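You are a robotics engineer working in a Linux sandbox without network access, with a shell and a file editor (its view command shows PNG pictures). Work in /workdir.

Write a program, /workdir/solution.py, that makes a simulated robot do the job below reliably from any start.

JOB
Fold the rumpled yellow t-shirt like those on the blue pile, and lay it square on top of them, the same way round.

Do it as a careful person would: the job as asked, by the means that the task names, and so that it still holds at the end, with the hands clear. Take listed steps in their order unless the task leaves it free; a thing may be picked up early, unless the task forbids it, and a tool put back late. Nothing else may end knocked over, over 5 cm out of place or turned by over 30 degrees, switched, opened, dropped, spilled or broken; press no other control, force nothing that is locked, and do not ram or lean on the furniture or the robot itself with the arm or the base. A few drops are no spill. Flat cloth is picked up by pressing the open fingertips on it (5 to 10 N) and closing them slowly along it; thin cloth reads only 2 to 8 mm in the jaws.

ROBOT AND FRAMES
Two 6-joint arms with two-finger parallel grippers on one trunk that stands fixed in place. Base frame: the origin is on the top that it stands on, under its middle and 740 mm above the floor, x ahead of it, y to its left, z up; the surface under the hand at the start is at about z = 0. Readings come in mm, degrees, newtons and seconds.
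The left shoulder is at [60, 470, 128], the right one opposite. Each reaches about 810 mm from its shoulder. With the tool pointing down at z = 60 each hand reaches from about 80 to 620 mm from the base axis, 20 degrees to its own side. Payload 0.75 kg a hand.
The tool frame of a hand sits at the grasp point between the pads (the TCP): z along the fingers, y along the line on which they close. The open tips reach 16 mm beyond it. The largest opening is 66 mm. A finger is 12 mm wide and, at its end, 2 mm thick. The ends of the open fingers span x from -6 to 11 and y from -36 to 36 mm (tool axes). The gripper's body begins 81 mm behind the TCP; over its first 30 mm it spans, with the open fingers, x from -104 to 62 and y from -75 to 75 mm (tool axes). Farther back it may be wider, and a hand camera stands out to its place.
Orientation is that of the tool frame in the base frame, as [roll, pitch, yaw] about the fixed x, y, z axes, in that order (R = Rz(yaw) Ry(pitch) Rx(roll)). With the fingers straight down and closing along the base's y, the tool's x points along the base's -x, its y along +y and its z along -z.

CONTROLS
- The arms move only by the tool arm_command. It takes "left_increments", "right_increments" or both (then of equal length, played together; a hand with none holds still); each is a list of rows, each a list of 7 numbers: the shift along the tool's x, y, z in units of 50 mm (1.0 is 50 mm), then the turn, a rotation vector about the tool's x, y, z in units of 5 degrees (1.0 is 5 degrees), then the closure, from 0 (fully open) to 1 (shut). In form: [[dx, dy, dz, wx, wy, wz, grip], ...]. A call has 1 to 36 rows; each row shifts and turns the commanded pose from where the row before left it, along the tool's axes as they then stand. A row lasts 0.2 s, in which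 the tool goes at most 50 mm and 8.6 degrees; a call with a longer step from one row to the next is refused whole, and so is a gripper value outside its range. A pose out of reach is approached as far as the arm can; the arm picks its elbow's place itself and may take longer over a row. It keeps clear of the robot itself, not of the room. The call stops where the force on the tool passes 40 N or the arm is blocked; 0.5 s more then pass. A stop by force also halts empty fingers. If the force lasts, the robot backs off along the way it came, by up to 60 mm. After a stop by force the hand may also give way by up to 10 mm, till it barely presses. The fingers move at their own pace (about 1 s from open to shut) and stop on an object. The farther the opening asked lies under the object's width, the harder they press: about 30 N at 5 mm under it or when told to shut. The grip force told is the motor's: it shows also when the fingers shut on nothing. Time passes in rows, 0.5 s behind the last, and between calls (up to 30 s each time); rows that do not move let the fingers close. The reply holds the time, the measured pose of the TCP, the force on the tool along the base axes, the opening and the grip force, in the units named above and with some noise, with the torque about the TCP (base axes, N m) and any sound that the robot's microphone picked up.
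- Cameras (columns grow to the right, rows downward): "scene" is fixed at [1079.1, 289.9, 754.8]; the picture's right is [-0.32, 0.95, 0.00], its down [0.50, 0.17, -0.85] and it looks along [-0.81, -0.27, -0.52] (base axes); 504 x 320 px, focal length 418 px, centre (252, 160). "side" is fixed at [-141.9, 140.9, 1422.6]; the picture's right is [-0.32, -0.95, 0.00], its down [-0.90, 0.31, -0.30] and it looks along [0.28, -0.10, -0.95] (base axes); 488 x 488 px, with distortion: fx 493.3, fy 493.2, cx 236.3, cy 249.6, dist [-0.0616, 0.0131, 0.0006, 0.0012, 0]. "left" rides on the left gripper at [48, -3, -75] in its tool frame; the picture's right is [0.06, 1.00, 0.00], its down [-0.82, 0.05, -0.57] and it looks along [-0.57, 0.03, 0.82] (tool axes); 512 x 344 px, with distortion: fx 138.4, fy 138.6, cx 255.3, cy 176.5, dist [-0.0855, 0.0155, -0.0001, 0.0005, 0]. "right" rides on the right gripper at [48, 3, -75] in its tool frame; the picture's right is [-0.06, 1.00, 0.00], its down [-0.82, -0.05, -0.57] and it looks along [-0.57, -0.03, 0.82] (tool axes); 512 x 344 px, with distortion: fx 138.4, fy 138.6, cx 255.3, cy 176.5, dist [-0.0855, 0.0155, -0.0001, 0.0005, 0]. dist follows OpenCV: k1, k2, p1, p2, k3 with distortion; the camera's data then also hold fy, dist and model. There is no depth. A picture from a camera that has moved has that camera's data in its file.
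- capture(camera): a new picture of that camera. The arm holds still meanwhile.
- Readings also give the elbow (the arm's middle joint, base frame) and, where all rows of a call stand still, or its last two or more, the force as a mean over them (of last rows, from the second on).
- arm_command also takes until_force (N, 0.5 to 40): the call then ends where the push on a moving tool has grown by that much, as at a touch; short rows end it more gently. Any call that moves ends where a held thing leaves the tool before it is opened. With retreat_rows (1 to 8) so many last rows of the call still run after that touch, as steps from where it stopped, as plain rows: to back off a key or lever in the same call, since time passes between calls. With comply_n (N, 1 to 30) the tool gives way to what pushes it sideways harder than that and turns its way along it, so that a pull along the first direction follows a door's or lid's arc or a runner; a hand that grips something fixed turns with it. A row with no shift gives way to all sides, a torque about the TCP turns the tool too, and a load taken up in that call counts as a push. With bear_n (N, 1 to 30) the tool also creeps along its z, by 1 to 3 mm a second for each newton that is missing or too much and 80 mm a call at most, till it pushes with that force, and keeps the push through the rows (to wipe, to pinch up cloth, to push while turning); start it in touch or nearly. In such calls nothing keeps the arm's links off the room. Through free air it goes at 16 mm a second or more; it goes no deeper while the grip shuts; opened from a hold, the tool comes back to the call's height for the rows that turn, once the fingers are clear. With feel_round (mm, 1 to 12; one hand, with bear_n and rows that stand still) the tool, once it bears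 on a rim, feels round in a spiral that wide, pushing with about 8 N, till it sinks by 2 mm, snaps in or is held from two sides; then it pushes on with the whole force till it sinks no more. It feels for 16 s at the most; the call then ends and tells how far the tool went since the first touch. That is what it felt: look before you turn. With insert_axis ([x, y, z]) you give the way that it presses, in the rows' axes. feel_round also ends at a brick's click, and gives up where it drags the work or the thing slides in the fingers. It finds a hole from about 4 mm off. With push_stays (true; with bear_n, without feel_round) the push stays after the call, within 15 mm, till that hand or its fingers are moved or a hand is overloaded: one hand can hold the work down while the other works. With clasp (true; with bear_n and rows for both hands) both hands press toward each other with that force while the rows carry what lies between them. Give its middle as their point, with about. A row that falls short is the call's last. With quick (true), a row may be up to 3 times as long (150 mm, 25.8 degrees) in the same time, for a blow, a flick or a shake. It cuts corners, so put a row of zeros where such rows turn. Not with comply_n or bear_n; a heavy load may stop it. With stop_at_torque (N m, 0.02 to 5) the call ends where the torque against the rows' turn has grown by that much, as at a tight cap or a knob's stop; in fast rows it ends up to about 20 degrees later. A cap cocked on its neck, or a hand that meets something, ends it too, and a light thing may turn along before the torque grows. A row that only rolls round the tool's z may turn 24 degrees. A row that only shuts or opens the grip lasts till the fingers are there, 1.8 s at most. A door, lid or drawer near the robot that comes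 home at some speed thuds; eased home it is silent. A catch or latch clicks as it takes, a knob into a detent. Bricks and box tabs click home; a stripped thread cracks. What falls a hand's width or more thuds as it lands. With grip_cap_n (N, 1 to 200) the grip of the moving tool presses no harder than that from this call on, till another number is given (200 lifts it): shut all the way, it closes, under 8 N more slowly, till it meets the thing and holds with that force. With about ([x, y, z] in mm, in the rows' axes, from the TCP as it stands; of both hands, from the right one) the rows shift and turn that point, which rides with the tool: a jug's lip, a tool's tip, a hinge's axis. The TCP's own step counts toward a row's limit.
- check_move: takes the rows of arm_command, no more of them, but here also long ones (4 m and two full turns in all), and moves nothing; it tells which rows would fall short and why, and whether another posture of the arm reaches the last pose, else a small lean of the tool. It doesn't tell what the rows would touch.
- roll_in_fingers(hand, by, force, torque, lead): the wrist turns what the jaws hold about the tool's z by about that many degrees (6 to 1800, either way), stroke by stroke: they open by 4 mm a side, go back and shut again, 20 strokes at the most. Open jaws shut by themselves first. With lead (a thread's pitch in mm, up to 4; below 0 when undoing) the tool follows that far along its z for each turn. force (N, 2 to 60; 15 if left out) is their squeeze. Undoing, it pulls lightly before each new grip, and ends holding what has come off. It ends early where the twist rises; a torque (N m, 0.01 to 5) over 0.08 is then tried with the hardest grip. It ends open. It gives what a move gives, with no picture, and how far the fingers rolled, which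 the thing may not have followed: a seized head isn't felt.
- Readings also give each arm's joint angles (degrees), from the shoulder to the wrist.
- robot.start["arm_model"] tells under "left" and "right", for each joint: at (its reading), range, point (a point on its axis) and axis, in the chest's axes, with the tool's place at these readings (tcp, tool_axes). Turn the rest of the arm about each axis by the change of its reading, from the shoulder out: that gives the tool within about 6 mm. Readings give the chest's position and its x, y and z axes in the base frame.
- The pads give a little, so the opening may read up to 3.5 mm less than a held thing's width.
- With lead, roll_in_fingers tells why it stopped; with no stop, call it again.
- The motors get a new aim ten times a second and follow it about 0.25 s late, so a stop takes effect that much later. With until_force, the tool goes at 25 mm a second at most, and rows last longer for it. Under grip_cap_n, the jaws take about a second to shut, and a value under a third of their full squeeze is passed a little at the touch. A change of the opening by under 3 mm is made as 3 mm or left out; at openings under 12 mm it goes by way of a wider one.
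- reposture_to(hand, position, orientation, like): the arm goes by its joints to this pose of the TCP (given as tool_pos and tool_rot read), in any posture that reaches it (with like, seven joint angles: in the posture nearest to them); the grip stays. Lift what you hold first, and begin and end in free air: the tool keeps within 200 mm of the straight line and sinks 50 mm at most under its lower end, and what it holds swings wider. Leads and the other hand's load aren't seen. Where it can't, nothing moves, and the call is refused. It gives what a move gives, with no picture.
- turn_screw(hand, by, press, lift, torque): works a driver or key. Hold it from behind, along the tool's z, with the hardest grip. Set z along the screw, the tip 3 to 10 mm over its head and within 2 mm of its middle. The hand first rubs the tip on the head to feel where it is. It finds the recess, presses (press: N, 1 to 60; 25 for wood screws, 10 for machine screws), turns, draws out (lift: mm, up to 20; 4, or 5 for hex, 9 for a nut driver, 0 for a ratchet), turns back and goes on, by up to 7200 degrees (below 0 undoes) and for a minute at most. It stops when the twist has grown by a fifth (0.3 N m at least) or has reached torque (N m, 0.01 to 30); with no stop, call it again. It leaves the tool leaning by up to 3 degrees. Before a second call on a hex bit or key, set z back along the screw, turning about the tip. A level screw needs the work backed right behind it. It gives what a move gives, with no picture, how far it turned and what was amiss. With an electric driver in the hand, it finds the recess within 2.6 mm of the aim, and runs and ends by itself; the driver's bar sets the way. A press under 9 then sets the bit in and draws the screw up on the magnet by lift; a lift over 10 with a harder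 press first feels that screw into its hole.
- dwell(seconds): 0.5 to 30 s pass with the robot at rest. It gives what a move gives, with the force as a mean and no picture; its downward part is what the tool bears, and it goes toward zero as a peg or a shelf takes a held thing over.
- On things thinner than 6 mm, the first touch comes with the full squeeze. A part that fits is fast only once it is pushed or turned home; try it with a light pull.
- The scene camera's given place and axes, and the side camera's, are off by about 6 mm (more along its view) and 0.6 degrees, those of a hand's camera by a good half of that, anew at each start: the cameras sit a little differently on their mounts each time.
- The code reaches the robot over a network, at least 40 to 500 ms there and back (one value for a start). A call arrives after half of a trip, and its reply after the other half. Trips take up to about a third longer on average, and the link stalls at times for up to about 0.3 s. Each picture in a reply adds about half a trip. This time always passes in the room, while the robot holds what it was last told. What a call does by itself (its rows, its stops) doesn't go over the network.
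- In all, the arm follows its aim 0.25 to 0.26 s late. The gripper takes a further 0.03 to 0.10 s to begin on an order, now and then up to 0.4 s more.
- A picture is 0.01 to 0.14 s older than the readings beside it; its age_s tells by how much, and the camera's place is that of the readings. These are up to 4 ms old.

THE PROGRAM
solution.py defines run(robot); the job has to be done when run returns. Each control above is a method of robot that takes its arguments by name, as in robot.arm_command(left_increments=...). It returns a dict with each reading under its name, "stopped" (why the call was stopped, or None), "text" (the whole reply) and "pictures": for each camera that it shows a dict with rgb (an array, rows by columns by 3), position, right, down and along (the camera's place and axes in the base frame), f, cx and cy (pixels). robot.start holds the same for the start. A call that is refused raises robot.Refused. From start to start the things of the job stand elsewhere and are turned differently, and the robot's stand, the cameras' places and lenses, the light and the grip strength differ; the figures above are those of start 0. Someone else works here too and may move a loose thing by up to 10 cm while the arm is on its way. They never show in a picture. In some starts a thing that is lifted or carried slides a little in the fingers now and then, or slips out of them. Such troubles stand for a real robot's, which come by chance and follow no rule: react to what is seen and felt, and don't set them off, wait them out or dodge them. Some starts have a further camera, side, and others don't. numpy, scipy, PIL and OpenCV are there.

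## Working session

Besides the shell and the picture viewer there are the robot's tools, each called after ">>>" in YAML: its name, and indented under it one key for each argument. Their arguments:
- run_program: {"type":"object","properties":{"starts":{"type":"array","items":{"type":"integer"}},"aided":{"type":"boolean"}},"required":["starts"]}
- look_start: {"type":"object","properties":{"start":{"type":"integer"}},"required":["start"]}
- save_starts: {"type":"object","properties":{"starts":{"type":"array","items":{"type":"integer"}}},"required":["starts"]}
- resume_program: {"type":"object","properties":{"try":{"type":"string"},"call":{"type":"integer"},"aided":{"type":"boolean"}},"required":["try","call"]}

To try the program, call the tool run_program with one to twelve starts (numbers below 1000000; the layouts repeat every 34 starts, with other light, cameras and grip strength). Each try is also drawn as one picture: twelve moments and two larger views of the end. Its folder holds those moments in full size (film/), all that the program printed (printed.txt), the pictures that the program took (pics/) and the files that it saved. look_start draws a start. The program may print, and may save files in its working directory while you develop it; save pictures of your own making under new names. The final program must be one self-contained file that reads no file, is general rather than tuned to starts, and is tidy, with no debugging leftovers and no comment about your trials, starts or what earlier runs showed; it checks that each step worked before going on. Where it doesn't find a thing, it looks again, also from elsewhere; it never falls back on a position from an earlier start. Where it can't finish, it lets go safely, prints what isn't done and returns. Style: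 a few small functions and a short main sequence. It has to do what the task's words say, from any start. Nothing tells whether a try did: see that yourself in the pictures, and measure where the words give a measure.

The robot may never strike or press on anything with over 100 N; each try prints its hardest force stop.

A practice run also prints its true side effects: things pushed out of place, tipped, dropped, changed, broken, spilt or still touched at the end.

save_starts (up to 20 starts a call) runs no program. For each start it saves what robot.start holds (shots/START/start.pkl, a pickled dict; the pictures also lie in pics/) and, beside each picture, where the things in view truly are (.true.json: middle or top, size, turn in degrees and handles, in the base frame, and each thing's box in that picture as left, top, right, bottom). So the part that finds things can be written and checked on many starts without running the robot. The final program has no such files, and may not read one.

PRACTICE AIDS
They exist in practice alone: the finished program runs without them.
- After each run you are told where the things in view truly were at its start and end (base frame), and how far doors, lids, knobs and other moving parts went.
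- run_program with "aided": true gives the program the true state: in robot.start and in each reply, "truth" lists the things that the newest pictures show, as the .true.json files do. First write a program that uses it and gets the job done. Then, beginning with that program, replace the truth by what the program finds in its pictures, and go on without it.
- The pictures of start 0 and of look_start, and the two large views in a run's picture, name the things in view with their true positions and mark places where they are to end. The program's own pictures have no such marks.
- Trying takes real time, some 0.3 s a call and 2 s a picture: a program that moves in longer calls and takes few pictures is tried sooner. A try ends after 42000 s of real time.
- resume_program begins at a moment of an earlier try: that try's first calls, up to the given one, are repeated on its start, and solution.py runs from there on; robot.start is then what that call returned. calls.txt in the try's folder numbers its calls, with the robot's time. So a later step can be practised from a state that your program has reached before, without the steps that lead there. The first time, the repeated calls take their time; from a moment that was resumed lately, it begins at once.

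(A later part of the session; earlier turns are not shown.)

```bash
cd /workdir; cat dev/p2_sight.py dev/p3_room.py
```

```text
# Reading the pictures

CELL = 2.5
X_TOP, Y_LEFT = 800.0, 700.0
GRID = np.dstack(np.meshgrid(np.arange(X_TOP, -200, -CELL), np.arange(Y_LEFT, -700, -CELL), indexing="ij")).astype(np.float32)
LIKELY_ERRORS = np.diag(np.repeat([0.15, 3, 1, 0.15], 3))
LIKELY_ERRORS[3, 0] = -1


class Frame:
    """A place and heading on the table: frame(u, v) lies u along the heading and v to its left."""

    def __init__(self, origin, angle=0.0):
        self.origin, self.angle = np.asarray(origin, float), angle
        self.axes = np.array([direction(angle), direction(angle + 90)])

    def __call__(self, *uv):
        return self.origin + np.squeeze(np.asarray(uv, float)) @ self.axes

    def local(self, points):
        return (points - self.origin) @ self.axes.T


def to_cell(xy):
    xy = np.asarray(xy, float)
    return np.stack([(Y_LEFT - xy[..., 1]) / CELL, (X_TOP - xy[..., 0]) / CELL], -1)


def distance(point):
    return np.linalg.norm(GRID - np.float32(point), axis=2)


def area(mask):
    return mask.sum() * CELL ** 2


def disc(reach):
    size = 2 * int(reach / CELL) + 1
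    return cv2.getStructuringElement(cv2.MORPH_ELLIPSE, (size, size))


def grown(mask, by):
    return (cv2.dilate if by > 0 else cv2.erode)(mask.astype(np.uint8), disc(abs(by))) > 0


def opened(mask, by):
    return grown(grown(mask, -by), by)


def blob(mask):
    """The largest piece of a mask, without specks, cracks and holes."""
    labels = ndimage.label(opened(opened(opened(mask, 3), -8), 5))[0]
    return ndimage.binary_fill_holes(labels == 1 + np.bincount(labels.ravel(), minlength=2)[1:].argmax())


def depth(mask):
    """Millimetres inside the mask, negative outside."""
    inner, outer = (cv2.distanceTransform(m.astype(np.uint8), cv2.DIST_L2, 5) for m in (mask, ~mask))
    return (inner - outer) * CELL


def outline(mask):
    cells = max(cv2.findContours(mask.astype(np.uint8), cv2.RETR_EXTERNAL, cv2.CHAIN_APPROX_NONE)[0], key=len)[:, 0]
    return GRID[cells[:, 1], cells[:, 0]].astype(float)


def painted(polygon):
    return cv2.fillPoly(np.zeros(GRID.shape[:2], np.uint8), [np.round(to_cell(polygon) * 4).astype(np.int32)], 1, shift=2) > 0


def project(picture, z):
    """Pixels at which a picture shows the grid at height z; far outside for cells that it can't show."""
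    points = np.dstack([GRID, np.full(GRID.shape[:2], z, np.float32)])
    rays = (points - np.float32(picture["pose"][0])) @ np.float32(picture["pose"][1].as_matrix())
    ahead = np.maximum(rays[..., 2], 1e-3)
    x, y = np.clip(rays[..., 0] / ahead, -9, 9), np.clip(rays[..., 1] / ahead, -9, 9)
    k1, k2, p1, p2, k3 = np.float32(picture.get("dist", np.zeros(5)))
    r2 = x * x + y * y
    gain = np.where(r2 < 6, 1 + r2 * (k1 + r2 * (k2 + r2 * k3)), 9)
    u = picture["cx"] + picture["f"] * (x * gain + 2 * p1 * x * y + p2 * (r2 + 2 * x * x))
    v = picture["cy"] + picture.get("fy", picture["f"]) * (y * gain + 2 * p2 * x * y + p1 * (r2 + 2 * y * y))
    return u.astype(np.float32), v.astype(np.float32)


def past_fingers(aside, row, margin=0):
    """Whether a hand's camera sees past its open fingers at these pixels."""
    return (row < 138 + 0.14 * np.abs(aside) - margin) | (np.abs(aside) < 0.3 * row - 15 - margin)


def landmarks(picture):
    """Rays to the distinct spots in a hand's picture, and their looks."""
    grey = cv2.resize(picture["rgb"].mean(2).astype(np.uint8), None, fx=2, fy=2, interpolation=cv2.INTER_CUBIC)
    rows, columns = np.indices(grey.shape) / 2
    free = np.uint8(past_fingers(columns - picture["cx"], rows, 6) & (rows < 285))
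    spots, looks = cv2.SIFT_create(800, contrastThreshold=0.02).detectAndCompute(grey, free)
    if len(spots) < 2:
        return np.ones((2, 3)), np.zeros((2, 128), np.float32)
    lens = np.array([(picture["f"], 0, picture["cx"]), (0, picture.get("fy", picture["f"]), picture["cy"]), (0, 0, 1)])
    pixels = np.array([[s.pt] for s in spots]) / 2 - 0.25
    flat = cv2.undistortPointsIter(pixels, lens, np.array(picture.get("dist", np.zeros(5)), float), None, None, (3, 100, 1e-9))
    rays = np.c_[flat[:, 0], np.ones(len(flat))]
    return picture["pose"][1].apply(rays / np.linalg.norm(rays, axis=1, keepdims=True)), looks


def calibrate(pictures):
    """The errors of an arm's joints and camera mount that make the rays to each landmark in its pictures meet; none if few do."""
    marks, errors = [landmarks(p) for p in pictures], np.zeros(12)
    pairs = [(i, j, marks[i][0][best.queryIdx], marks[j][0][best.trainIdx]) for i, j in combinations(range(len(marks)), 2)
             for best, second in cv2.BFMatcher().knnMatch(marks[i][1], marks[j][1], k=2) if best.distance < 0.7 * second.distance]
    if not pairs:
        return errors
    first, second, rays, others = map(np.array, zip(*pairs))
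    cameras, effects = np.array([p["pose"][0] for p in pictures]), np.array([p["effects"] for p in pictures])

    def apart(errors):
        places, turns = displaced(cameras, Rotation.identity(), errors @ LIKELY_ERRORS @ effects)
        a, b, base = turns[first].apply(rays), turns[second].apply(others), places[second] - places[first]
        return np.degrees((np.cross(base, a) * b).sum(1) / np.linalg.norm(np.c_[np.cross(base, a), np.cross(base, b)], axis=1))

    def misfit(errors, tolerance):
        angles = apart(errors) / tolerance
        return np.r_[np.sign(angles) * np.sqrt(np.log1p(angles ** 2)), errors]

    for tolerance in (2, 0.6, 0.25):
        errors = least_squares(misfit, errors, args=(tolerance,)).x
    log("calibrated", (errors @ LIKELY_ERRORS).round(1).tolist(), len(pairs), (np.abs(apart(errors)) < 0.2).sum())  # dev
    sound = (np.abs(apart(errors)) < 0.2).sum() > 30 + len(pairs) / 10 and np.abs(errors).max() < 6
    return errors @ LIKELY_ERRORS * sound


class View:
    """A picture laid on the plane at height z and sorted by colour."""

    def __init__(self, picture, camera, z):
        u, v = project(picture, z)
        rgb = np.ascontiguousarray(picture["rgb"])
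        free = (u > 1) & (u < rgb.shape[1] - 2) & (v > 1) & (v < rgb.shape[0] - 2)
        if camera in HANDS:
            free &= past_fingers(u - picture["cx"], v) & (v < 230)
        (u_down, u_right), (v_down, v_right) = np.gradient(u), np.gradient(v)
        self.sharpness = np.abs(u_down * v_right - u_right * v_down) * grown(free, -3)
        top = cv2.remap(rgb, u, v, cv2.INTER_CUBIC).astype(np.float32) + 3
        top /= self.table_colour(top)
        self.top = top  # dev
        r, g, b = np.moveaxis(top, 2, 0)
        self.light = top.min(2)
        tint = 1 - self.light / top.max(2)
        warmth = (np.minimum(r, g) - b) / top.max(2) * (g > 0.62 * r) * (g < 1.03 * r) * (r > 0.15)
        self.yellow = (warmth > 0.23) & grown(opened(warmth > 0.34, 3), 8)
        self.blue = (b > 1.6 * r) & (b > 1.15 * g) & (b > 0.35)
        self.red = (r > 1.7 * g) & (r > 1.5 * b) & (r > 0.45)
        self.green = (g > 1.2 * r) & (g > 1.05 * b) & (g > 0.25)
        other = ((self.light < 0.5) | (tint > 0.35)) & ~self.yellow & ~self.blue
        self.known = (self.sharpness > 0.04) & ~grown(opened(other, 8), 5)

    def table_colour(self, top):
        near = (self.sharpness > 0.04) & (distance((200, 0)) < 560)
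        pale = near & (top.min(2) > 0.72 * top.max(2))
        if pale.sum() < 200:
            return np.float32(200)
        bright = top[pale][:, 1]
        weight = np.cumsum(np.minimum(self.sharpness[pale], 3)[bright.argsort()])
        level = np.sort(bright)[np.searchsorted(weight, 0.8 * weight[-1])]
        return np.median(top[pale][np.abs(bright / level - 1) < 0.1], axis=0)

    def votes(self, mask):
        """+1 where the mask is, -1 where it isn't, 0 where the picture doesn't tell."""
        return (2 * mask.astype(np.float32) - 1) * self.known


def least_clash(votes, reference, slack):
    """The shift that makes one map of votes contradict another least, and in how many cells it then does."""
    room = int(slack / CELL)
    rows, columns = (slice(k.min(), k.max() + 1) for k in np.nonzero(votes))
    window = np.pad(reference, room)[rows.start:rows.stop + 2 * room, columns.start:columns.stop + 2 * room]
    shifts = np.dstack(np.mgrid[room:-room - 1:-1, room:-room - 1:-1]) * CELL
    clash = sum(cv2.matchTemplate(np.float32(window * s < 0), np.float32(votes[rows, columns] * s > 0), cv2.TM_CCORR) for s in (1, -1))
    best = np.unravel_index((clash + 0.04 * (shifts ** 2).sum(2)).argmin(), clash.shape)
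    return shifts[best], clash[best]


def moved(image, shift):
    column, row = -np.round(np.asarray(shift)[::-1] / CELL)
    return cv2.warpAffine(np.float32(image), np.float32([[1, 0, column], [0, 1, row]]), image.shape[::-1])


def box(mask, along):
    """The middle, heading and sides of the rectangle round a mask whose length lies nearest to along."""
    points = outline(mask)
    angle = along + wrap(cv2.minAreaRect(np.float32(points))[2] - along, 90)
    low, high = np.percentile(Frame((0, 0), angle).local(points), (6, 94), axis=0)
    return Frame(Frame((0, 0), angle)((low + high) / 2), angle), high - low + CELL


# Finding the table, the pile and the shirt

HALF_SHIRT = np.array([(0, 157), (259, 160), (245, 205), (330, 255), (388, 132), (423, 51), (406, 0)], float)
SHIRT = np.vstack([HALF_SHIRT, HALF_SHIRT[-2::-1] * [1, -1]])
HEAP_AREA, OPEN_AREA = 55000, 74000
CORNERS = np.array([(1, 1), (1, -1), (-1, -1), (-1, 1)], float)
PILE, PILE_TOP, FLAG = CORNERS * [106, 88], 41.0, (-3, -20)
PARK = {h: at((260, 480 * SIDE[h]), 250, 0, gap=OPENING) for h in HANDS}
LOOK_ROUND = np.array([(400, 470, 380, 0, 40), (450, 400, 350, -10, 70), (330, 180, 350, -47, 70), (300, 230, 380, -45, 40),
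                       (250, 220, 300, -10, 30), (380, 420, 300, -50, 30), (300, 380, 380, 0, 8), (249, 178, 380, -57, 15)])


def view_pose(hand, target, height):
    """A pose from which the hand's camera has the target in the middle of its free view."""
    yaw = azimuth(hand, target)
    for pitch in range(0, 60, 3):
        out = max(radius(hand, target) + 45 - height * np.tan(np.radians(pitch)), 240)
        xy = SHOULDER[hand][:2] + out * direction(yaw)
        axis = np.append(direction(yaw) * np.sin(np.radians(pitch)), -np.cos(np.radians(pitch)))
        if reachable(hand, np.append(xy, height), axis) and out < 730 - height:
            break
    return at(xy, height, yaw, pitch, gap=OPENING)


def look(arms, camera, z):
    return View(arms.picture(camera), camera, z)


def look_at(arms, target, height, z):
    """Looks at a place with the nearer hand, the other one parked."""
    hand = min(HANDS, key=lambda h: radius(h, target))
    drive(arms, {**PARK, hand: view_pose(hand, target, height)})
    return look(arms, hand, z)


def look_round(arms):
    """Looks round with both hands and learns from that how their readings err; gives the views of the table."""
    pictures, views = {h: [] for h in HANDS}, []
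    for pose in LOOK_ROUND:
        arms.move({h: at(pose[:2] * [1, SIDE[h]], pose[2], pose[3] * SIDE[h], pose[4], gap=OPENING) for h in HANDS})
        for h in HANDS:
            pictures[h].append(arms.picture(h))
    for h in HANDS:
        errors = calibrate(pictures[h])
        arms.errors[h] += errors
        views += [View({**p, "pose": displaced(*p["pose"], errors @ p["effects"])}, h, 0) for p in pictures[h][3:]]
    return views


def table_in(views):
    """The cells that most views show as table top, pale and without grain, or as cloth lying on it."""
    pale = rough = 0
    for view in views:
        covered = grown(opened(view.yellow | view.blue, 8), 30)
        grain = cv2.cornerMinEigenVal(cv2.GaussianBlur(np.log(view.light + 0.03), (0, 0), 1.6), 11)
        pale += view.sharpness * np.where(covered, 0.3, view.votes(cv2.blur(view.light, (5, 5)) > 0.82))
        rough += view.votes(grain > 2.5e-5) * grown(view.known & (view.sharpness > 0.25) & ~covered, -15)
    return blob(opened(blob((pale > 0) & ~opened(cv2.blur(np.sign(rough), (21, 21)) > 0.2, 35)), 70))


def pile_in(view, near, collar=None):
    """The pile's mask, its frame and whether the shirt covers it. It heads to the collar, as from the print's green to its red flag."""
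    around = (view.sharpness > 0) & (distance(near) < 240)
    top = blob((view.blue | view.red | view.green) & around)
    covered = collar is not None and area(top & ~view.yellow) < 28000
    if covered:
        top = blob((view.blue | view.yellow) & around)
    red, green = (GRID[colour & grown(top, -5)] for colour in (view.red, view.green))
    if collar is None and min(len(red), len(green)) > 30:
        collar = heading(red.mean(0) - green.mean(0))
    found = area(top) > 28000 and collar is not None
    return top, box(top, collar)[0] if found else None, covered


def refine(view, seen, mask, point, slack=60):
    """How far from where a mask has it a close view shows the part round a point."""
    votes = view.votes(seen) * (distance(point) < 110)
    if not (votes > 0).any():
        raise Trouble("the cloth is not where it was seen")
    return -least_clash(votes, np.where(mask, 1, -1), slack)[0]


class Room:
    """What is known of the table, and where on it the pile lies."""

    def __init__(self, arms):
        self.arms, self.pile, self.cover, self.skew = arms, None, None, np.zeros(2)
        self.cameras = [c for c in ("side", "scene") if c in arms.robot.start["pictures"]]
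        self.cameras = ["side", "scene"] if arms.robot.start["t"] > 0 else self.cameras  # dev
        self.cameras = self.cameras[-1:] if START % 2 == 0 else self.cameras  # dev
        views = [look(arms, c, 0) for c in self.cameras] + look_round(arms)
        self.table = table_in(views)
        blue = blob((sum(v.sharpness * v.votes(v.blue) for v in views) > 0) & self.table)
        if not blue.any():
            raise Trouble("the blue pile was not found")
        self.home = self.find_pile(GRID[blue].mean(0))
        self.hem_hand, self.sleeve_hand = HANDS if self.pile.origin[1] > 0 else HANDS[::-1]
        self.far = SIDE[self.hem_hand]

    def find_pile(self, near, collar=None):
        """Measures the pile from above; once the shirt covers it, by that and by how the two lay when first seen together."""
        for height in (290, 330, 290):
            top, seen, covered = pile_in(look_at(self.arms, near, height, PILE_TOP), near, collar)
            if seen and np.linalg.norm(seen.origin - near) < 35:
                self.cover = covered and (self.cover or Frame(seen.local(self.pile.origin), self.pile.angle - seen.angle))
                self.pile = Frame(seen(self.cover.origin), seen.angle + self.cover.angle) if covered else seen
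                log("pile", self.pile.origin.round(), round(self.pile.angle), TRUTH.get("pile", {}).get("centre"), TRUTH.get("pile", {}).get("yaw"), TRUTH.get("lower"))  # dev
                return self.pile
            near = GRID[top].mean(0) if top.any() else near
        raise Trouble("the blue pile could not be measured")

    def crowding(self, points):
        """Squared millimetres by which points come too near the table's edge, the pile or the robot."""
        robot = (distance((0, 0)) < 55) | (radius("left", GRID) < 70) | (radius("right", GRID) < 70)
        free = depth(self.table & ~painted(self.pile(PILE * 1.08)) & ~robot)
        cells = np.moveaxis(to_cell(points)[..., ::-1], -1, 0)
        return np.maximum(20 - ndimage.map_coordinates(free, cells, order=0, mode="nearest"), 0) ** 2

    def cost(self, frame, shape, effort):
        shape = np.asarray(shape, float)
        body = [shape.mean(0) + size * (p + share * (q - p) - shape.mean(0))
                for p, q in zip(shape, np.roll(shape, 1, 0)) for share in np.arange(0, 1, 45 / np.linalg.norm(q - p)) for size in (1, 0.7)]
        return self.crowding(np.array([frame(p) for p in body])).sum(0) + effort(frame)

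    def plan(self, angles, shape, effort):
        """The frame that keeps a shape on free table and asks the least effort of the arms."""
        origins = GRID[::5, ::5].reshape(-1, 2)
        origins = origins[(origins[:, 0] > 0) & (origins[:, 0] < 600) & (np.abs(origins[:, 1]) < 420)]
        costs = np.array([self.cost(Frame(origins, a), shape, effort) + 2 * (a - np.mean(angles)) ** 2 for a in angles])
        turn, place = np.unravel_index(costs.argmin(), costs.shape)
        log("plan", origins[place], angles[turn], round(costs.min()))  # dev
        return Frame(origins[place], angles[turn])

    def find_shirt(self, z=3.0):
        """The shirt's mask, and whether its print shows; the hands look where the fixed cameras can't, and fix its place."""
        self.arms.move(PARK)
        around = grown(self.table, 50)
        votes, unseen, printed = np.zeros(around.shape, np.float32), np.ones(around.shape, bool), np.zeros(around.shape, bool)
        places = [self.pile.origin] * bool(self.cover) + [(280, 150), (280, -150), (150, 280), (150, -280)]
        view, cameras, expected, slack = look(self.arms, self.cameras[0], z), self.cameras[1:], np.zeros(2), 45
        for _ in range(7):
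            new = view.votes(view.yellow) * around
            shift = expected + (least_clash(moved(new, expected), votes, slack)[0] if ((new > 0) & (votes > 0)).sum() > 800 else 0)
            votes = np.where(votes != 0, votes, moved(new, shift))
            printed |= moved((view.red | view.green) & (view.sharpness > 0), shift) > 0
            picture = merge_picture(view, shift, votes, _)  # dev
            shirt = blob(votes > 0)
            hidden = opened(grown(shirt, 15) & ~shirt & (votes == 0) & unseen & around, 4)
            found = area(shirt) > 12000
            if found and hidden.sum() < 70:
                break
            if cameras:
                view = look(self.arms, cameras.pop(), z)
            elif found or places:
                target = GRID[hidden][np.argsort(GRID[hidden][:, 1])[hidden.sum() // 2]] if found else places.pop(0)
                view, expected, slack = look_at(self.arms, target, 330, z), -self.skew, 10 if self.skew.any() else 45
                unseen &= (view.sharpness < 0.15) & (distance(target) > 60)
        if not found:
            raise Trouble("the yellow shirt was not found")
        if not self.skew.any() and area(shirt) > OPEN_AREA:
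            view = look_at(self.arms, GRID[shirt].mean(0), 330, z)
            self.skew = 0.1 - least_clash(view.votes(view.yellow) * grown(shirt, 90), votes, 60)[0]
            log("skew", self.skew)  # dev
        LAST[:] = [np.dstack([moved(c, self.skew) for c in np.moveaxis(picture, 2, 0)]).astype(np.uint8), shirt]  # dev
        return moved(shirt, self.skew) > 0, (opened(printed, 3) & grown(shirt, -10)).sum() > 50


def strain(hand, points, limit):
    """Squared millimetres by which points lie outside a hand's easy reach."""
    reach, x = radius(hand, points), points[..., 0]
    cramped = np.maximum(200 - reach, 0) + np.maximum(115 - np.where(points[..., 1] * SIDE[hand] < 0, x, np.linalg.norm(points, axis=-1)), 0)
    return np.maximum(reach - limit, 0) ** 2 + 9 * cramped ** 2 + np.maximum(30 - x, 0) ** 2 + 1e-3 * (reach - 450) ** 2


def handy(room, hand, point):
    """Whether a hand can pinch at a point on the table."""
    return bool(strain(hand, point, REACH) < 500 and (np.abs(room.pile.local(point)) > PILE[0]).any())


def strains(*pairs):
    """The effort of taking the pairs (first, second, limit) with left and right hand, and the other way round."""
    return [sum(strain(one, first, limit) + strain(OTHER[one], second, limit) for first, second, limit in pairs) for one in HANDS]


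def share_out(*pairs):
    """The hands for the first and the second points of the pairs."""
    return HANDS if np.argmin(strains(*pairs)) == 0 else HANDS[::-1]
```

```bash
cd /workdir; cat dev/p4_grip.py dev/p5_spread.py
```

```text
# Gripping cloth

def grip_pose(hand, point, closing, z=0.0):
    """The least turned and leant pose that sets both fingertips level at a point."""
    base = azimuth(hand, point)
    wanted = wrap(closing - 90 - base, 180)
    options = [(abs(wanted) * (1 - share) + 0.5 * pitch, base + wanted * share, pitch)
               for share in np.linspace(0, 1, 10) for pitch in range(0, 50, 2)]
    for _, yaw, pitch in sorted(options):
        axis = np.append(direction(yaw) * np.sin(np.radians(pitch)), -np.cos(np.radians(pitch)))
        if reachable(hand, np.append(point + 6 * direction(base), z + 12), axis):
            return at(point, z, yaw, pitch)
    raise Trouble("a part of the shirt lies out of reach")


def backed(hand, pose, back, ahead=0.0, gap=OPENING):
    """The pose drawn back along its fingers and moved toward where its camera looks."""
    point = pose[:3] - attitude(hand, pose).apply([ahead, 0, back])
    point[:2] *= max(1, (20 + back) / np.linalg.norm(point[:2]))
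    return np.r_[point, pose[3:6], gap]


def drive(arms, *steps, speed=220):
    """Moves, and checks that the hands got there and that the shut ones still hold the shirt."""
    holding = [h for h in HANDS if arms.holds(h)]
    if not arms.move(*steps, speed=speed):
        raise Trouble("a hand was held up")
    if any(arms.gap(h) < 0.6 for h in holding):
        raise Trouble("the shirt slipped out")


def sight(arms, mask, poses, z):
    """Corrects grip poses by what each hand's camera sees from just above them."""
    shifts = {h: np.zeros(2) for h in poses}
    for _ in range(3):
        aimed = {h: poses[h] + np.r_[shifts[h], np.zeros(5)] for h in poses}
        drive(arms, {h: backed(h, aimed[h], 105, 18) for h in poses})
        before = dict(shifts)
        for h in poses:
            view = look(arms, h, z)
            shifts[h] = shifts[h] + refine(view, view.yellow, moved(mask, shifts[h]) > 0, aimed[h][:2])
            show_sight(view, mask, shifts[h], poses[h])  # dev
        if all(np.linalg.norm(shifts[h] - before[h]) < 30 for h in poses):
            break
    log("sight", shifts)  # dev
    return {h: poses[h] + np.r_[shifts[h], np.zeros(5)] for h in poses}


def close_on(arms, poses, gap, **press):
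    """Sets the open fingertips on the cloth and closes them along it."""
    drive(arms, {h: backed(h, poses[h], 45, gap=gap) for h in poses}, {**{h: backed(h, poses[h], 2, gap=gap) for h in poses}, "speed": 70})
    if not arms.move({**{h: arms.shifted(h) for h in poses}, "rows": 2}, {h: arms.shifted(h, gap=0) for h in poses}, **press):
        arms.move({h: arms.shifted(h, gap=0) for h in poses})
    log("closed", {h: arms.gap(h) for h in poses})  # dev


def pinch(arms, mask, poses, gap=50, least=0.8):
    """Pinches the shirt at each hand's pose; a hand that misses tries again, wider, farther in and rolled a little."""
    inside = GRID[mask]
    for roll in (4, -8, 4, 0):
        close_on(arms, sight(arms, mask, poses, 3 + max(p[2] for p in poses.values())), gap, bear_n=7)
        missed = [h for h in poses if not least < arms.gap(h) < 25]
        if not missed:
            return
        release(arms, missed)
        poses, gap = {h: poses[h] + np.r_[5 * inward(inside, poses[h][:2]), 0, 0, 0, roll, 0] for h in missed}, gap + 6
    raise Trouble("the shirt could not be pinched")


def release(arms, hands, gap=40):
    arms.move({h: arms.shifted(h, gap=gap) for h in hands}, {h: backed(h, arms.way[h], 40, gap=gap) for h in hands},
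              {h: backed(h, arms.shifted(h, dz=85), 45, gap=gap) * [1, 1, 1, 1, 0.7, 0.7, 1] for h in hands})


def inward(inside, point):
    return unit(inside[np.linalg.norm(inside - point, axis=1) < 55].mean(0) - point)


def extreme(mask, toward, near=(0, 0), within=np.inf):
    """The outline's farthest point along a heading."""
    points = outline(mask)
    return points[np.argmax(points @ direction(toward) - 3 * np.maximum(np.linalg.norm(points - near, axis=1) - within, 0))]


def pinch_tip(arms, mask, hand, tip):
    way = inward(GRID[mask], tip)
    pinch(arms, mask, {hand: grip_pose(hand, tip + 18 * way, heading(way))}, 46)


def pinch_edge(arms, mask, corners):
    """Takes an edge by its two corners, the jaws closing across it."""
    across = heading(corners["left"] - corners["right"]) + 90
    pinch(arms, mask, {h: grip_pose(h, c + 18 * inward(GRID[mask], c), across) for h, c in corners.items()}, 40)


# Spreading the shirt out

HEM_GRIP, CUFF_GRIP = np.array([18.0, 149.0]), np.array([292.0, 220.0])
CREASE = np.array([(24.0, 79.0), (384.0, 92.0)])
HALF_WIDTH = np.array([(30.0, 80.0), (350.0, 87.0)])
FOLDED_ONCE = np.vstack([HALF_SHIRT, [(423, -51), (406, -90), (0, -72)]])
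STRIP_GRIP, HEM_GOAL, SPINE = 66.0, 338.0, 200.0
REACH = 610.0


def pick_up(arms, room, shirt, preferred):
    """Takes a fold of the shirt: of a heap without pressing it flat, on the pile near the collar; gives the hand that has it."""
    on_pile = (np.abs(room.pile.local(GRID[shirt].mean(0))) < PILE[0]).all()
    heaped = area(shirt) < HEAP_AREA and not on_pile
    for z, press in [(29, {})] * int(heaped) + [(4, {"bear_n": 7}), (4, {"bear_n": 9})]:
        view = look_at(arms, GRID[shirt].mean(0), 300, 20 + PILE_TOP * on_pile)
        if heaped or on_pile:
            shirt = blob(view.yellow & (view.sharpness > 0) & grown(shirt, 130))
        if not (shirt & view.yellow).any():
            raise Trouble("the shirt is no longer where it was seen")
        inside = GRID[depth(shirt) > min(40, depth(shirt).max() - 3)]
        point = inside[np.linalg.norm(inside - (room.pile(80, 0) if on_pile else GRID[shirt].mean(0)), axis=1).argmin()]
        hand = preferred if radius(preferred, point) < 620 else OTHER[preferred]
        z += (PILE_TOP + 6) * (np.abs(room.pile.local(point)) < PILE[0] + 30).all()
        pose = grip_pose(hand, point, azimuth(hand, point) + 90, z)
        arms.move({**PARK, hand: backed(hand, pose, 110)})
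        close_on(arms, {hand: pose}, OPENING, **press)
        if arms.gap(hand) > 1.5:
            return hand
        release(arms, [hand], OPENING)
    raise Trouble("the shirt could not be picked up")


def find_end(arms, room, hand, lane, places, height):
    """The trailed shirt's mask and its end, seen over the first of the places that shows it."""
    for place in places:
        arms.move({hand: view_pose(hand, place, height)})
        view = look(arms, hand, 3)
        tail = blob(view.yellow & (view.sharpness > 0) & grown(room.table, 50))
        if tail.any():
            return tail, extreme(tail, lane.angle + 180)
    raise Trouble("the shirt's end was not seen")


def take_lowest(arms, room, holder, taker, length):
    """Hangs the shirt from one hand, trails it on the table and pinches its end."""
    for _ in range(3):
        reach = length + 80 if taker == holder else 320
        lane = room.plan(90 * SIDE[holder] + np.arange(-45, 46, 15), [(-50, 85), (-50, -85), (reach, -85), (reach, 85)],
                         lambda f: strain(holder, f(0, 0), 560) + strain(holder, f(length, 0), 540) + strain(taker, f(40, 0), 500) + strain(taker, f(160, 0), 600))
        yaw, stop = azimuth(holder, lane.origin), lane(length, 0)
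        drive(arms, {holder: arms.shifted(holder, dz=120)}, {holder: at(lane.origin, length + 90, yaw), OTHER[holder]: PARK[OTHER[holder]]})
        drive(arms, {holder: at(lane(30, 0), length, yaw)}, {holder: at(stop, length / 3, (yaw + azimuth(holder, stop)) / 2)})
        if taker == holder:
            set_down(arms, holder)
        end = find_end(arms, room, taker, lane, (lane(80, 0), lane(length - 100, 0)), 300)[1]
        if arms.holds(holder) and np.linalg.norm(end - stop) < 245 and radius(taker, end) < REACH:
            set_down(arms, holder)
            arms.move({holder: PARK[holder]})
        tail, end = find_end(arms, room, taker, lane, [end], 170)
        if radius(taker, end) < REACH + 10:
            return pinch_tip(arms, tail, taker, end)
        if not arms.holds(holder):
            break
        length = max(length + REACH - 50 - radius(taker, end), 200)
    raise Trouble("the shirt's end stayed out of reach")


def set_down(arms, hand):
    arms.move({hand: arms.shifted(hand, dz=min(0, 90 - arms.way[hand][2]))})
    release(arms, [hand], OPENING)


def span(arms):
    return np.linalg.norm(arms.way["left"][:3] - arms.way["right"][:3])


def lay(arms, line, width, rise, fall, lower=0.0):
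    """Hangs the shirt from both hands, draws it back to a line by way of points (distance, height) and lets go.

    The left hand holds a point that much lower on the hanging shirt than the right.
    """
    turn = wrap(line.angle + 90 - heading(arms.way["left"] - arms.way["right"]))
    facing = {h: line.angle - 90 * SIDE[h] for h in HANDS}
    yaws = {h: facing[h] + np.clip(wrap(arms.way[h][3] + turn - facing[h]), -20, 20) for h in HANDS}
    drops = {h: max(lower * SIDE[h], 0) for h in HANDS}

    def poses(out, z):
        ahead, down = direction(np.interp(z, (25, 250), (0, 90)))
        while True:
            step = {h: at(line(out + ahead * drops[h], SIDE[h] * width / 2), z - down * drops[h], yaws[h]) for h in HANDS}
            if out <= 0 or all(np.linalg.norm(step[h][:3] - SHOULDER[h]) < 745 for h in HANDS):
                return {h: leaning(step[h], line.angle, 25 * ahead) for h in HANDS}
            out -= 10

    drive(arms, {h: arms.shifted(h, dz=max(0, 110 - arms.way[h][2])) for h in HANDS}, *(poses(*p) for p in rise))
    drive(arms, *(poses(*p) for p in fall), poses(0, 25), speed=240)
    release(arms, HANDS)


def open_up(arms, room, shirt, cuff):
    """Gets a sleeve into one hand and the hem corner opposite into the other, and lays the shirt out from them.

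    Hung from either, the shirt has the other lowest; an open shirt hung from its middle has the hem lowest.
    """
    hem, sleeve = room.hem_hand, room.sleeve_hand
    first, second = (hem, sleeve) if cuff is None and area(shirt) > OPEN_AREA else (sleeve, hem)
    if cuff is None:
        take_lowest(arms, room, pick_up(arms, room, shirt, second), first, 400)
        if arms.holds(second):
            set_down(arms, second)
    else:
        arms.move({hem: PARK[hem]})
        pinch_tip(arms, shirt, sleeve, cuff)
    take_lowest(arms, room, first, second, 490)
    if not arms.holds(first):
        raise Trouble("the shirt did not fall open")
    log("span", span(arms))  # dev
    width = min(span(arms) + 10, 470)
    corner, free = (0, SIDE[hem] * width / 2), (320, SIDE[hem] * (width / 2 - 110))
    line = room.plan(np.arange(-35, 36, 5), [corner, free, (200, -SIDE[hem] * 90), (0, -corner[1])],
                     lambda f: strain(hem, f(corner), 560) + strain(sleeve, f(free), 590) + strain(sleeve, f(0, -corner[1]), 560))
    lay(arms, line, width, [(190, 400), (380, 400)], [(400, 310), (130, 130)])


def folding_effort(frame, far):
    """How hard it is for the arms to fold a shirt that lies in this frame."""
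    lines = [(HEM_GRIP, CUFF_GRIP), (HEM_GRIP * [1, -1], (340, -180)), CREASE * [1, -1]]
    sides = sum(np.minimum(*strains((*(frame(np.multiply(p, [1, far])) for p in line), 600))) for line in lines)
    hem = np.minimum(*strains(*((frame(u, STRIP_GRIP), frame(u, -STRIP_GRIP), limit) for u, limit in ((18, 630), (HEM_GOAL, 700)))))
    return sides + hem + np.minimum(*strains((frame(SPINE, STRIP_GRIP), frame(SPINE, -STRIP_GRIP), 570)))


def folding_place(room):
    """Where to lay the shirt flat: with the collar away from the pile, so that the folded shirt is not in its way."""
    return room.plan(90 * SIDE[room.sleeve_hand] + np.arange(-20, 21, 5), SHIRT, lambda f: folding_effort(f, room.far))


def lay_side(arms, room, place, shirt, corners):
    """Lifts the shirt by the hem corner and sleeve of one side and draws it flat toward the robot."""
    pinch_edge(arms, shirt, corners)
    width, lower = min(span(arms) + 8, 330) * direction(9)
    line = Frame(place(175, -180 * room.far), place.angle + 90 * room.far)
    lay(arms, line, width, [(260, 500)], [(510, 480), (410, 280), (270, 105)], room.far * lower)


def sides_of(shirt, hem_side):
    """Hem corner and upper sleeve edge of each side that shows its armpit, a notch with a long and a short leg; the farthest first."""
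    points, sides = outline(shirt), []
    hull = np.sort(ConvexHull(points).vertices)
    for first, last in zip(hull, np.roll(hull, -1)):
        bay = np.roll(points, -first, 0)[:(last - first) % len(points) + 1]
        bay = bay if (bay[0] - bay[-1])[1] * hem_side > 0 else bay[::-1]
        along, across = np.abs(Frame(bay[0], heading(bay[-1] - bay[0])).local(bay).T)
        if across.max() > 28 and along[-1] > 130:
            end, cuff = (bay[0], bay[-1]) if along[across.argmax()] > 0.45 * along[-1] else (bay[-1], bay[0])
            armpit = Frame(bay[across.argmax()], heading(bay[across.argmax()] - end))
            side = np.sign(armpit.local(cuff)[1])
            hem = extreme(shirt, armpit.angle + 135 * side, armpit(-230, 0), 90)
            sleeve = extreme(shirt, armpit.angle + 65 * side, armpit(60, 80 * side), 90)
            outward = side * armpit.axes[1, 0]
            if 235 < np.linalg.norm(hem - sleeve) < 385 and outward > -0.45:
                sides.append((outward, hem, extreme(shirt, armpit.angle - 20 * side, sleeve, 55)))
    return [s[1:] for s in sorted(sides, key=lambda s: -s[0])]


def fit_shirt(shirt, place, far):
    """The frame (at the hem, heading to the collar) in which the shirt's middle and far side look most as if flat."""
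    shape, points = FOLDED_ONCE * [1, far], GRID[shirt]

    def laid(angle):
        local = Frame((0, 0), angle).local(points)
        frame = Frame(Frame((0, 0), angle)(local[:, 0].mean() - 220, far * (np.percentile(far * local[:, 1], 85) - 140)), angle)
        model = painted(frame(shape))
        counts = painted(frame(np.array([(-60, -60), (480, -60), (480, 310), (-60, 310)]) * [1, far]))
        shift, clash = least_clash(np.where(model, 1, -1) * counts, np.where(shirt, 1, -1), 80)
        return 1 - clash / model.sum(), angle, Frame(frame.origin + shift, angle)

    rough = max(laid(place.angle + turn) for turn in range(-30, 31, 6))[1]
    likeness, _, frame = max(laid(rough + turn) for turn in range(-4, 5))
    return frame, likeness


def side_corners(shirt, frame, side):
    """A side's hem corner and sleeve tip, and how far each lies from where a flat shirt has it."""
    places = frame(0, 157 * side), frame(330, 255 * side)
    corners = [extreme(shirt, frame.angle + side * turn, place, 110) for turn, place in zip((135, 70), places)]
    return corners, np.linalg.norm(np.subtract(corners, places), axis=1)


def edge(mask, frame, u, side):
    """How far to one side the mask reaches at u."""
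    points = frame.local(GRID[mask])
    across = side * points[np.abs(points[:, 0] - u) < 8, 1]
    if not len(across):
        raise Trouble("the shirt does not lie as expected")
    return np.percentile(across, 98)


def turn_over(arms, room, place, shirt, frame, crease):
    """Lifts the shirt by the crease of its far side and draws it back: it lands turned over, that side folded in."""
    hands, across = (room.hem_hand, room.sleeve_hand), Frame(frame.origin, frame.angle + 90)
    ends = [-end * (edge(shirt, across, room.far * v, end) - inset) for end, v, inset in zip((1, -1), crease, (21, 13))]
    points = frame(np.c_[np.clip(ends, CREASE[:, 0] - 25, CREASE[:, 0] + 25), room.far * crease])
    pinch(arms, shirt, {h: at(p, 0, frame.angle + 90 * (room.far - SIDE[h])) for h, p in zip(hands, points)}, 42, 2.8)
    line = Frame(place(205, -78 * room.far), place.angle + 92 * room.far)
    lay(arms, line, span(arms) + 4, [(250, 400), (510, 375)], [(400, 325), (130, 95)], 32 * room.far)


def fold_near_side(arms, room, place, crease):
    """Turns the spread shirt over till it lies smooth and face down with one side folded; gives its mask, its frame if it
    does, and whether its hem is twisted.

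    The crease (its distance from the middle at hem and shoulder) is corrected by how each fold comes out.
    """
    face_up = True
    for turns in range(7):
        shirt, printed = room.find_shirt()
        frame, likeness = fit_shirt(shirt, place, room.far)
        face_up, off = printed or not face_up, side_corners(shirt, frame, room.far)[1]
        log("state", round(likeness, 3), "up" if face_up else "down", "%d+%d" % tuple(off), turns, frame.origin.round(), wrap(frame.angle))  # dev
        show_shirt("state", list(frame(CREASE * [1, room.far])), frame(FOLDED_ONCE * [1, room.far]), "%.2f %s %d n%d" % (likeness, "up" if face_up else "down", off.sum(), turns))  # dev
        if likeness < 0.89 or off[0] > (42 if turns else 65):
            break
        missing = area(painted(frame(np.maximum(FOLDED_ONCE, (0, -60)) * [1, room.far])) & ~shirt)
        log("missing", missing)  # dev
        if turns and missing < 3100 + 20 * off[1] and (off < (25, 36 + 2 * turns)).all():
            short = np.array([v - edge(shirt, frame, u, -room.far) for u, v in HALF_WIDTH])
            log("crease", crease.round(), (HALF_WIDTH[:, 1] - short).round())  # dev
            if not face_up and (np.abs(short + (5, 1)) < np.array([18, 14]) + turns).all():
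                return shirt, frame, False
            crease[:] = CREASE[:, 1] + np.clip(crease + 0.5 * short - CREASE[:, 1], -18, 18)
        if turns + (not face_up) > 5:
            break
        turn_over(arms, room, place, shirt, frame, crease)
    return shirt, None, turns > 0 or off.sum() > 90


def spread_out(arms, room, afresh):
    """Works on the shirt till it lies face down at the folding place, flat but for its folded near side.

    Till a side shows the right way round it is opened again: from a sleeve, or the corner most likely to be one,
    and from its middle every third time or where it lies the wrong way round.
    """
    place, shirt, hem, sleeve = folding_place(room), room.find_shirt()[0], room.hem_hand, room.sleeve_hand
    crease, lays, openings = CREASE[:, 1].copy(), 2 * afresh, int(room.skew.any())
    while arms.reading["t"] < TIME_LIMIT:
        sides = [s for s in sides_of(shirt, room.far) if area(shirt) > OPEN_AREA and handy(room, sleeve, s[1])]
        corner, cuff = sides[0] if sides else (None, extreme(shirt, 30 * SIDE[sleeve]))
        log("state", "side", "", len(sides), round(area(shirt) / 1000))  # dev
        show_shirt("state", [c for c in (corner, cuff) if c is not None])  # dev
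        wrong_way = bool(sides) and (corner - cuff)[1] * room.far < 15
        if sides and not wrong_way and lays < 2 and handy(room, hem, corner):
            lay_side(arms, room, place, shirt, {hem: corner, sleeve: cuff})
            shirt, frame, twisted = fold_near_side(arms, room, place, crease)
            if frame:
                return shirt, frame
            lays, openings = lays + 1 + twisted, 1
        else:
            openings = openings % 3 if handy(room, sleeve, cuff) and not wrong_way else 0
            log("opening", openings)  # dev
            open_up(arms, room, shirt, cuff if openings else None)
            shirt, lays, openings = room.find_shirt()[0], 0, openings + 1
    raise Trouble("the shirt could not be laid flat in time")
```

```bash
cd /workdir; cat dev/p6_fold.py dev/p0_dev.py dev/quick.py dev/e67.py dev/e65.py tools/build.py tools/ed.py
```

```text
# Folding it

def fold_side(arms, room, shirt, frame):
    """Folds the far side in by its hem corner and the tip of its sleeve, and strokes their edges down."""
    hands, far = (room.hem_hand, room.sleeve_hand), room.far
    tip = frame.local(side_corners(shirt, frame, far)[0][1])[0]
    grips = np.array([(u, edge(shirt, frame, u, far) - 7) for u in (20, np.clip(tip, 285, 350) - 12)])
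    short = np.array([v - edge(shirt, frame, u, -far) for u, v in HALF_WIDTH])
    creases = HALF_WIDTH[:, 1] + np.maximum(0.5 * short, 0.8 * short)
    log("fold side", grips.round().tolist(), creases.round())  # dev
    pinch(arms, shirt, {h: grip_pose(h, frame(u, far * v), frame.angle + 90) for h, (u, v) in zip(hands, grips)}, 36)
    travels = dict(zip(hands, np.c_[(-4, 14), -2 * far * (grips[:, 1] - (16, 12) - creases)] @ frame.axes))
    start = dict(arms.way)

    def over(share, rise, beyond=0, gap=0):
        return {h: at(start[h][:2] + share * travel + beyond * unit(travel), max(20 + 0.4 * beyond, rise * np.linalg.norm(travel)), start[h][3], gap=gap)
                for h, travel in travels.items()}

    drive(arms, *(over(*p) for p in ((0.1, 0.2), (0.27, 0.35), (0.5, 0.43), (0.73, 0.35), (0.9, 0.2), (1, 0))), speed=200)
    arms.move(over(1, 0, gap=24), over(1, 0, 35, 24), speed=100)
    release(arms, HANDS, 24)


def folded_shirt(arms, near, z):
    """The mask, frame and size of the folded shirt near a frame, seen from above."""
    middle = near.origin
    for _ in range(3):
        view = look_at(arms, middle, 290, z)
        mask = blob(view.yellow & (view.sharpness > 0) & (distance(middle) < 300))
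        if not mask.any():
            break
        frame, size = box(mask, near.angle)
        LAST[:] = [rgb_of(view), mask]; VIEW[:] = [view]  # dev
        if np.linalg.norm(frame.origin - middle) < 35:
            return mask, frame, size, GRID[view.red & mask]
        middle = frame.origin
    raise Trouble("the folded shirt was not found")


def fold_hem(arms, room, angle):
    """Folds the strip in two, carrying the hem by its corners to the shoulders; gives where it then lies."""
    strip = room.find_shirt(6)[0]
    middle, size = box(strip, angle)
    show_shirt("strip", [], middle(CORNERS * size / 2), "%d x %d" % tuple(size))  # dev
    log("strip", size.round(), middle.origin.round(), middle.angle)  # dev
    if not (370 < size[0] < 465 and 145 < size[1] < 225):
        raise Trouble("the sides did not stay folded")
    frame = Frame(middle(-size[0] / 2, 0), middle.angle)
    corners = [frame(12, s * (edge(strip, frame, 24, s) - 7)) for s in (1, -1)]
    centre = (edge(strip, frame, HEM_GOAL, 1) - edge(strip, frame, HEM_GOAL, -1)) / 2
    goals = [frame(HEM_GOAL, centre + s * np.linalg.norm(corners[0] - corners[1]) / 2) for s in (1, -1)]
    hands = share_out((*corners, 640), (*goals, 710))
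    toward = {h: frame.angle - 90 * s for h, s in zip(hands, (1, -1))}
    pinch(arms, strip, {h: leaning(grip_pose(h, c, frame.angle + 90), toward[h], 6) for h, c in zip(hands, corners)}, 40, 1.8)
    start, travels = dict(arms.way), dict(zip(hands, np.subtract(goals, corners)))
    drive(arms, *({h: leaning(at(start[h][:2] + share * travels[h], z, start[h][3]), toward[h], 10) for h in HANDS}
                  for share, z in ((0.07, 55), (0.27, 112), (0.5, 125), (0.73, 110), (0.92, 70), (1, 42))), speed=200)
    release(arms, HANDS, 36)
    _, packet, size, _ = folded_shirt(arms, Frame(frame(size[0] - 112, 0), frame.angle), 16)
    show_laid("packet", VIEW[0], packet)  # dev
    log("packet", size.round(), packet.origin.round(), packet.angle)  # dev
    if not (188 < size[0] < 230 and 157 < size[1] < 202):
        raise Trouble("the shirt did not come out the size of those on the pile")
    return packet
import os as _os, time as _time, json as _json, traceback as _tb
import numpy as np, cv2
_T0 = _time.time()
_LOG = open("log.txt", "a")
START = int(_os.getcwd().split("start")[-1].split("_")[0]) if "start" in _os.getcwd() else -1
RESUMED = False
_N = [0]; TRUTH = {}; LAST = [None, None]; _MOS = [None, None]
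def log(*a):
    print("[%5.0f]" % (_time.time() - _T0), *a, file=_LOG, flush=True)
def note_truth(r):
    for x in r.get("truth", []) or []:
        if "yellow" in x["name"]: TRUTH["shirt"] = x
        if "blue" in x["name"] and x["centre"][2] > 20: TRUTH["pile"] = x
        if "blue" in x["name"] and x["centre"][2] < 20: TRUTH["lower"] = x["centre"][:2] + [x["yaw"]]
    return r
def log_reading(r, aim, hands):
    note_truth(r)
    s = "t=%.1f" % r["t"]
    for h in hands:
        s += " | %s %s e%s w%.1f F%s" % (h[0], np.round(r[h + "_tool_pos"]).astype(int).tolist(), np.round(np.array(r[h + "_tool_pos"]) - aim[h][0]).astype(int).tolist(), r[h + "_gripper_width"], np.round(r[h + "_wrist_force"]).astype(int).tolist())
    extra = [l for l in r["text"].split("\n") if l and not l.startswith(("t:", "left_", "right_", "chest", "left joints", "right joints", "stops so"))]
    log(s, r["stopped"] or "", [e for e in extra if e != r["stopped"]] or "")
def save(tag, rgb):
    _N[0] += 1; log("saved", _N[0], tag)
    cv2.imwrite("d%03d_%s.jpg" % (_N[0], tag), np.ascontiguousarray(rgb[..., ::-1]), [cv2.IMWRITE_JPEG_QUALITY, 92])
def mark(img, xy, col=(255, 0, 0), r=4):
    cv2.circle(img, tuple(int(v) for v in np.round(to_cell(np.asarray(xy)[:2]))), r, col, 1, cv2.LINE_AA)
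def draw(img, poly, col):
    cv2.polylines(img, [np.round(to_cell(poly)).astype(np.int32)], True, col, 1)
def mark_truth(img):
    t = TRUTH.get("shirt")
    if t:
        for p, c in zip(t["own_corners"] + [t["neck"]], [(0, 0, 255), (0, 160, 255), (255, 0, 255), (160, 0, 160), (0, 0, 0)]):
            mark(img, p, c, 2); mark(img, p, c, 1)
        log("truth", t["own_corners"], t["neck"], t.get("lies_open"), t.get("top_z"))
def rgb_of(view):
    return np.ascontiguousarray(np.clip(view.top * 190, 0, 255).astype(np.uint8) * (view.sharpness > 0)[..., None])
def merge_picture(view, shift, votes, k):
    img = np.dstack([moved(c, shift) for c in np.moveaxis(rgb_of(view), 2, 0)]).astype(np.uint8)
    good = moved((view.known | grown(blob(view.yellow), 0)) & (view.sharpness > 0), shift) > 0
    if k: img = np.where((good & ~_MOS[1])[..., None], img, _MOS[0]); good |= _MOS[1]; log("merged", k, shift)
    _MOS[:] = img, good
    return img
def show_shirt(tag, points=(), poly=None, text=""):
    img = np.ascontiguousarray(LAST[0]).copy(); mark_truth(img)
    for p in points: mark(img, p, (255, 0, 0), 5)
    if poly is not None: draw(img, poly, (0, 110, 0))
    img = img[60:350, 90:510].copy(); cv2.putText(img, text, (4, 284), 0, 0.6, (255, 0, 0), 2); save(tag, img)
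def show_sight(view, mask, shift, pose):
    img = rgb_of(view); draw(img, outline(mask) + shift, (0, 110, 0)); mark_truth(img); p = pose[:2] + shift
    for s in (1, -1): mark(img, p + s * 22 * direction(pose[3] + 90), (255, 0, 0), 2)
    c, r = np.round(to_cell(p)).astype(int); img = np.pad(img, ((60, 60), (60, 60), (0, 0)))
    save("sight", cv2.resize(img[r:r + 120, c:c + 120], None, fx=2, fy=2, interpolation=cv2.INTER_CUBIC))
def snap(arms, tag):
    save(tag, arms.picture("scene")["rgb"]); t = TRUTH.get("shirt")
    if t: log("truth", t["own_corners"], t["neck"], t.get("lies_open"), t.get("top_z"))
P = dict(halves=START % 4 < 2, side=20, lean=17, taut=1.05, snaps=0, lower=0, slack=4, yaw=0)
def hang_snap(arms):
    for c in ("scene", "side"): save("hang" + c, arms.picture(c)["rgb"])
    t = TRUTH.get("shirt"); log("hang", {h: (arms.measured(h)[0] + arms.measured(h)[1].apply([0, 0, 16])).round().tolist() for h in HANDS}, t["own_corners"], t["neck"])
VIEW = [None]
def show_laid(tag, view, frame):
    uu = np.dstack(np.meshgrid(np.arange(150, -150, -1.0), np.arange(140, -140, -1.0), indexing="ij")); c = to_cell(frame.origin + uu @ frame.axes).astype(np.float32)
    im = cv2.remap(rgb_of(view), c[..., 0], c[..., 1], cv2.INTER_CUBIC); cv2.rectangle(im, (140 - 88, 150 - 106), (140 + 88, 150 + 106), (255, 0, 0), 1); save(tag, im)
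FIT = []
def obliques(arms, room):
    for h in HANDS:
        try:
            yaw = azimuth(h, room.pile.origin); p = at(room.pile.origin - 165 * direction(yaw), 125, yaw, 50, gap=OPENING)
            if radius(h, p) < 240: continue
            arms.move({**PARK, h: p + [0, 0, 130, 0, 0, 0, 0]}, {h: p}); save("obl", cv2.resize(arms.picture(h)["rgb"][10:190, 126:386], None, fx=2, fy=2, interpolation=cv2.INTER_CUBIC)); arms.move({h: p + [0, 0, 130, 0, 0, 0, 0]})
        except Trouble as e: log("obl", e)

class QuickRoom(Room):
    def __init__(self, arms, pile):
        self.arms, self.cameras, self.pile = arms, ["side", "scene"], pile
        X, Y, c = GRID[..., 0], GRID[..., 1], pile.origin
        kind = "C" if START % 34 in (3, 12, 21, 26, 27, 28) else "A" if START % 34 in (0, 1, 2, 5, 6, 9, 10, 13, 15, 18, 19, 25, 31) else "B"
        self.table = (X < 500) if kind == "C" else (X - Y < 640) if kind == "B" else (X + Y < 652)
        self.hem_hand, self.sleeve_hand = HANDS if kind != "A" else HANDS[::-1]
        self.far = SIDE[self.hem_hand]

def run(robot):
    arms = Arms(robot); arms.move(PARK); look_round(arms); arms.move(PARK); F = []
    def tell(tag):
        for c in ("side", "scene"): pic = arms.picture(c); save(c, pic["rgb"])
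        p, s = TRUTH["pile"], TRUTH["shirt"]; F.append(Frame(p["centre"][:2], p["yaw"] + 90)); R = lambda q: F[0].local(np.array(q[:2])).round().astype(int).tolist(); o = []
        for h in HANDS:
            m = arms.measured(h); m = displaced(*m, arms.offset(h, *m)); tip = m[0] + m[1].apply([0, 0, 16]); o.append(R(tip) + [round(tip[2]), round(arms.way[h][3])])
        print(_N[0], tag, R(p["centre"]), p["yaw"], R(TRUTH["lower"]), "mid", R(s["centre"]), *o)
        return F[-1]
    room = QuickRoom(arms, tell("first")); room.cover = None; room.home = Frame((512, 414), 136)
    room.find_pile(room.pile.origin, room.pile.angle)
    plain = arms.move
    def move(*a, **k):
        r = plain(*a, **k)
        if min(arms.way[h][2] for h in HANDS) < 200: tell("v%d" % k.get("speed", 0))
        return r
    arms.move = move
    carry_to_pile(arms, room, Frame(TRUTH["shirt"]["centre"][:2], -85)); arms.move(PARK); tell("end")

def run(robot):
    arms = Arms(robot); J = lambda: print([np.round(arms.reading[h + "_joint angles"]).tolist() for h in HANDS], [np.round(arms.reading[h + "_tool_pos"]).tolist() for h in HANDS], arms.reading.get("stopped"))
    J(); print([j["range"] for j in robot.start["arm_model"]["right"]["joints"]] if "joints" in robot.start["arm_model"]["right"] else robot.start["arm_model"]["right"])
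    print(arms.move({"right": PARK["right"]})); J()
    arms.repose("right", PARK["right"]); J()
    print(arms.move(PARK)); J()
    look_round(arms); J()
import sys,glob
final='final' in sys.argv
extra=[a for a in sys.argv[1:] if a.endswith('.py')]
parts=sorted(glob.glob('/workdir/dev/p[1-9]_*.py'))
s=''.join(open(p).read() for p in parts)
if final: s=''.join(l for l in s.splitlines(True) if not l.rstrip().endswith('# dev'))
else: s=open('/workdir/dev/p0_dev.py').read()+s+''.join(open(e).read() for e in extra)
open('/workdir/solution.py','w').write(s);compile(s,'solution.py','exec');print(len(s.splitlines()),'lines')
def sub(f,a,b):
    f='/workdir/dev/'+f; s=open(f).read(); assert s.count(a)==1,(f,a[:60],s.count(a)); open(f,'w').write(s.replace(a,b))
def func(f,name,new):
    """replace a top-level def/class (or method if name starts with spaces)"""
    import re
    f='/workdir/dev/'+f; s=open(f).read(); ind=name[:len(name)-len(name.lstrip())]; name=name.strip()
    m=re.search(r'^%s(def|class) %s\b.*?(?=\n+(?:%s)\S|\n*\Z)'%(ind,name,'|'.join(' '*k for k in range(0,len(ind)+1,4))),s,re.S|re.M); assert m,name
    open(f,'w').write(s[:m.start()]+new.strip('\n')+s[m.end():])
```

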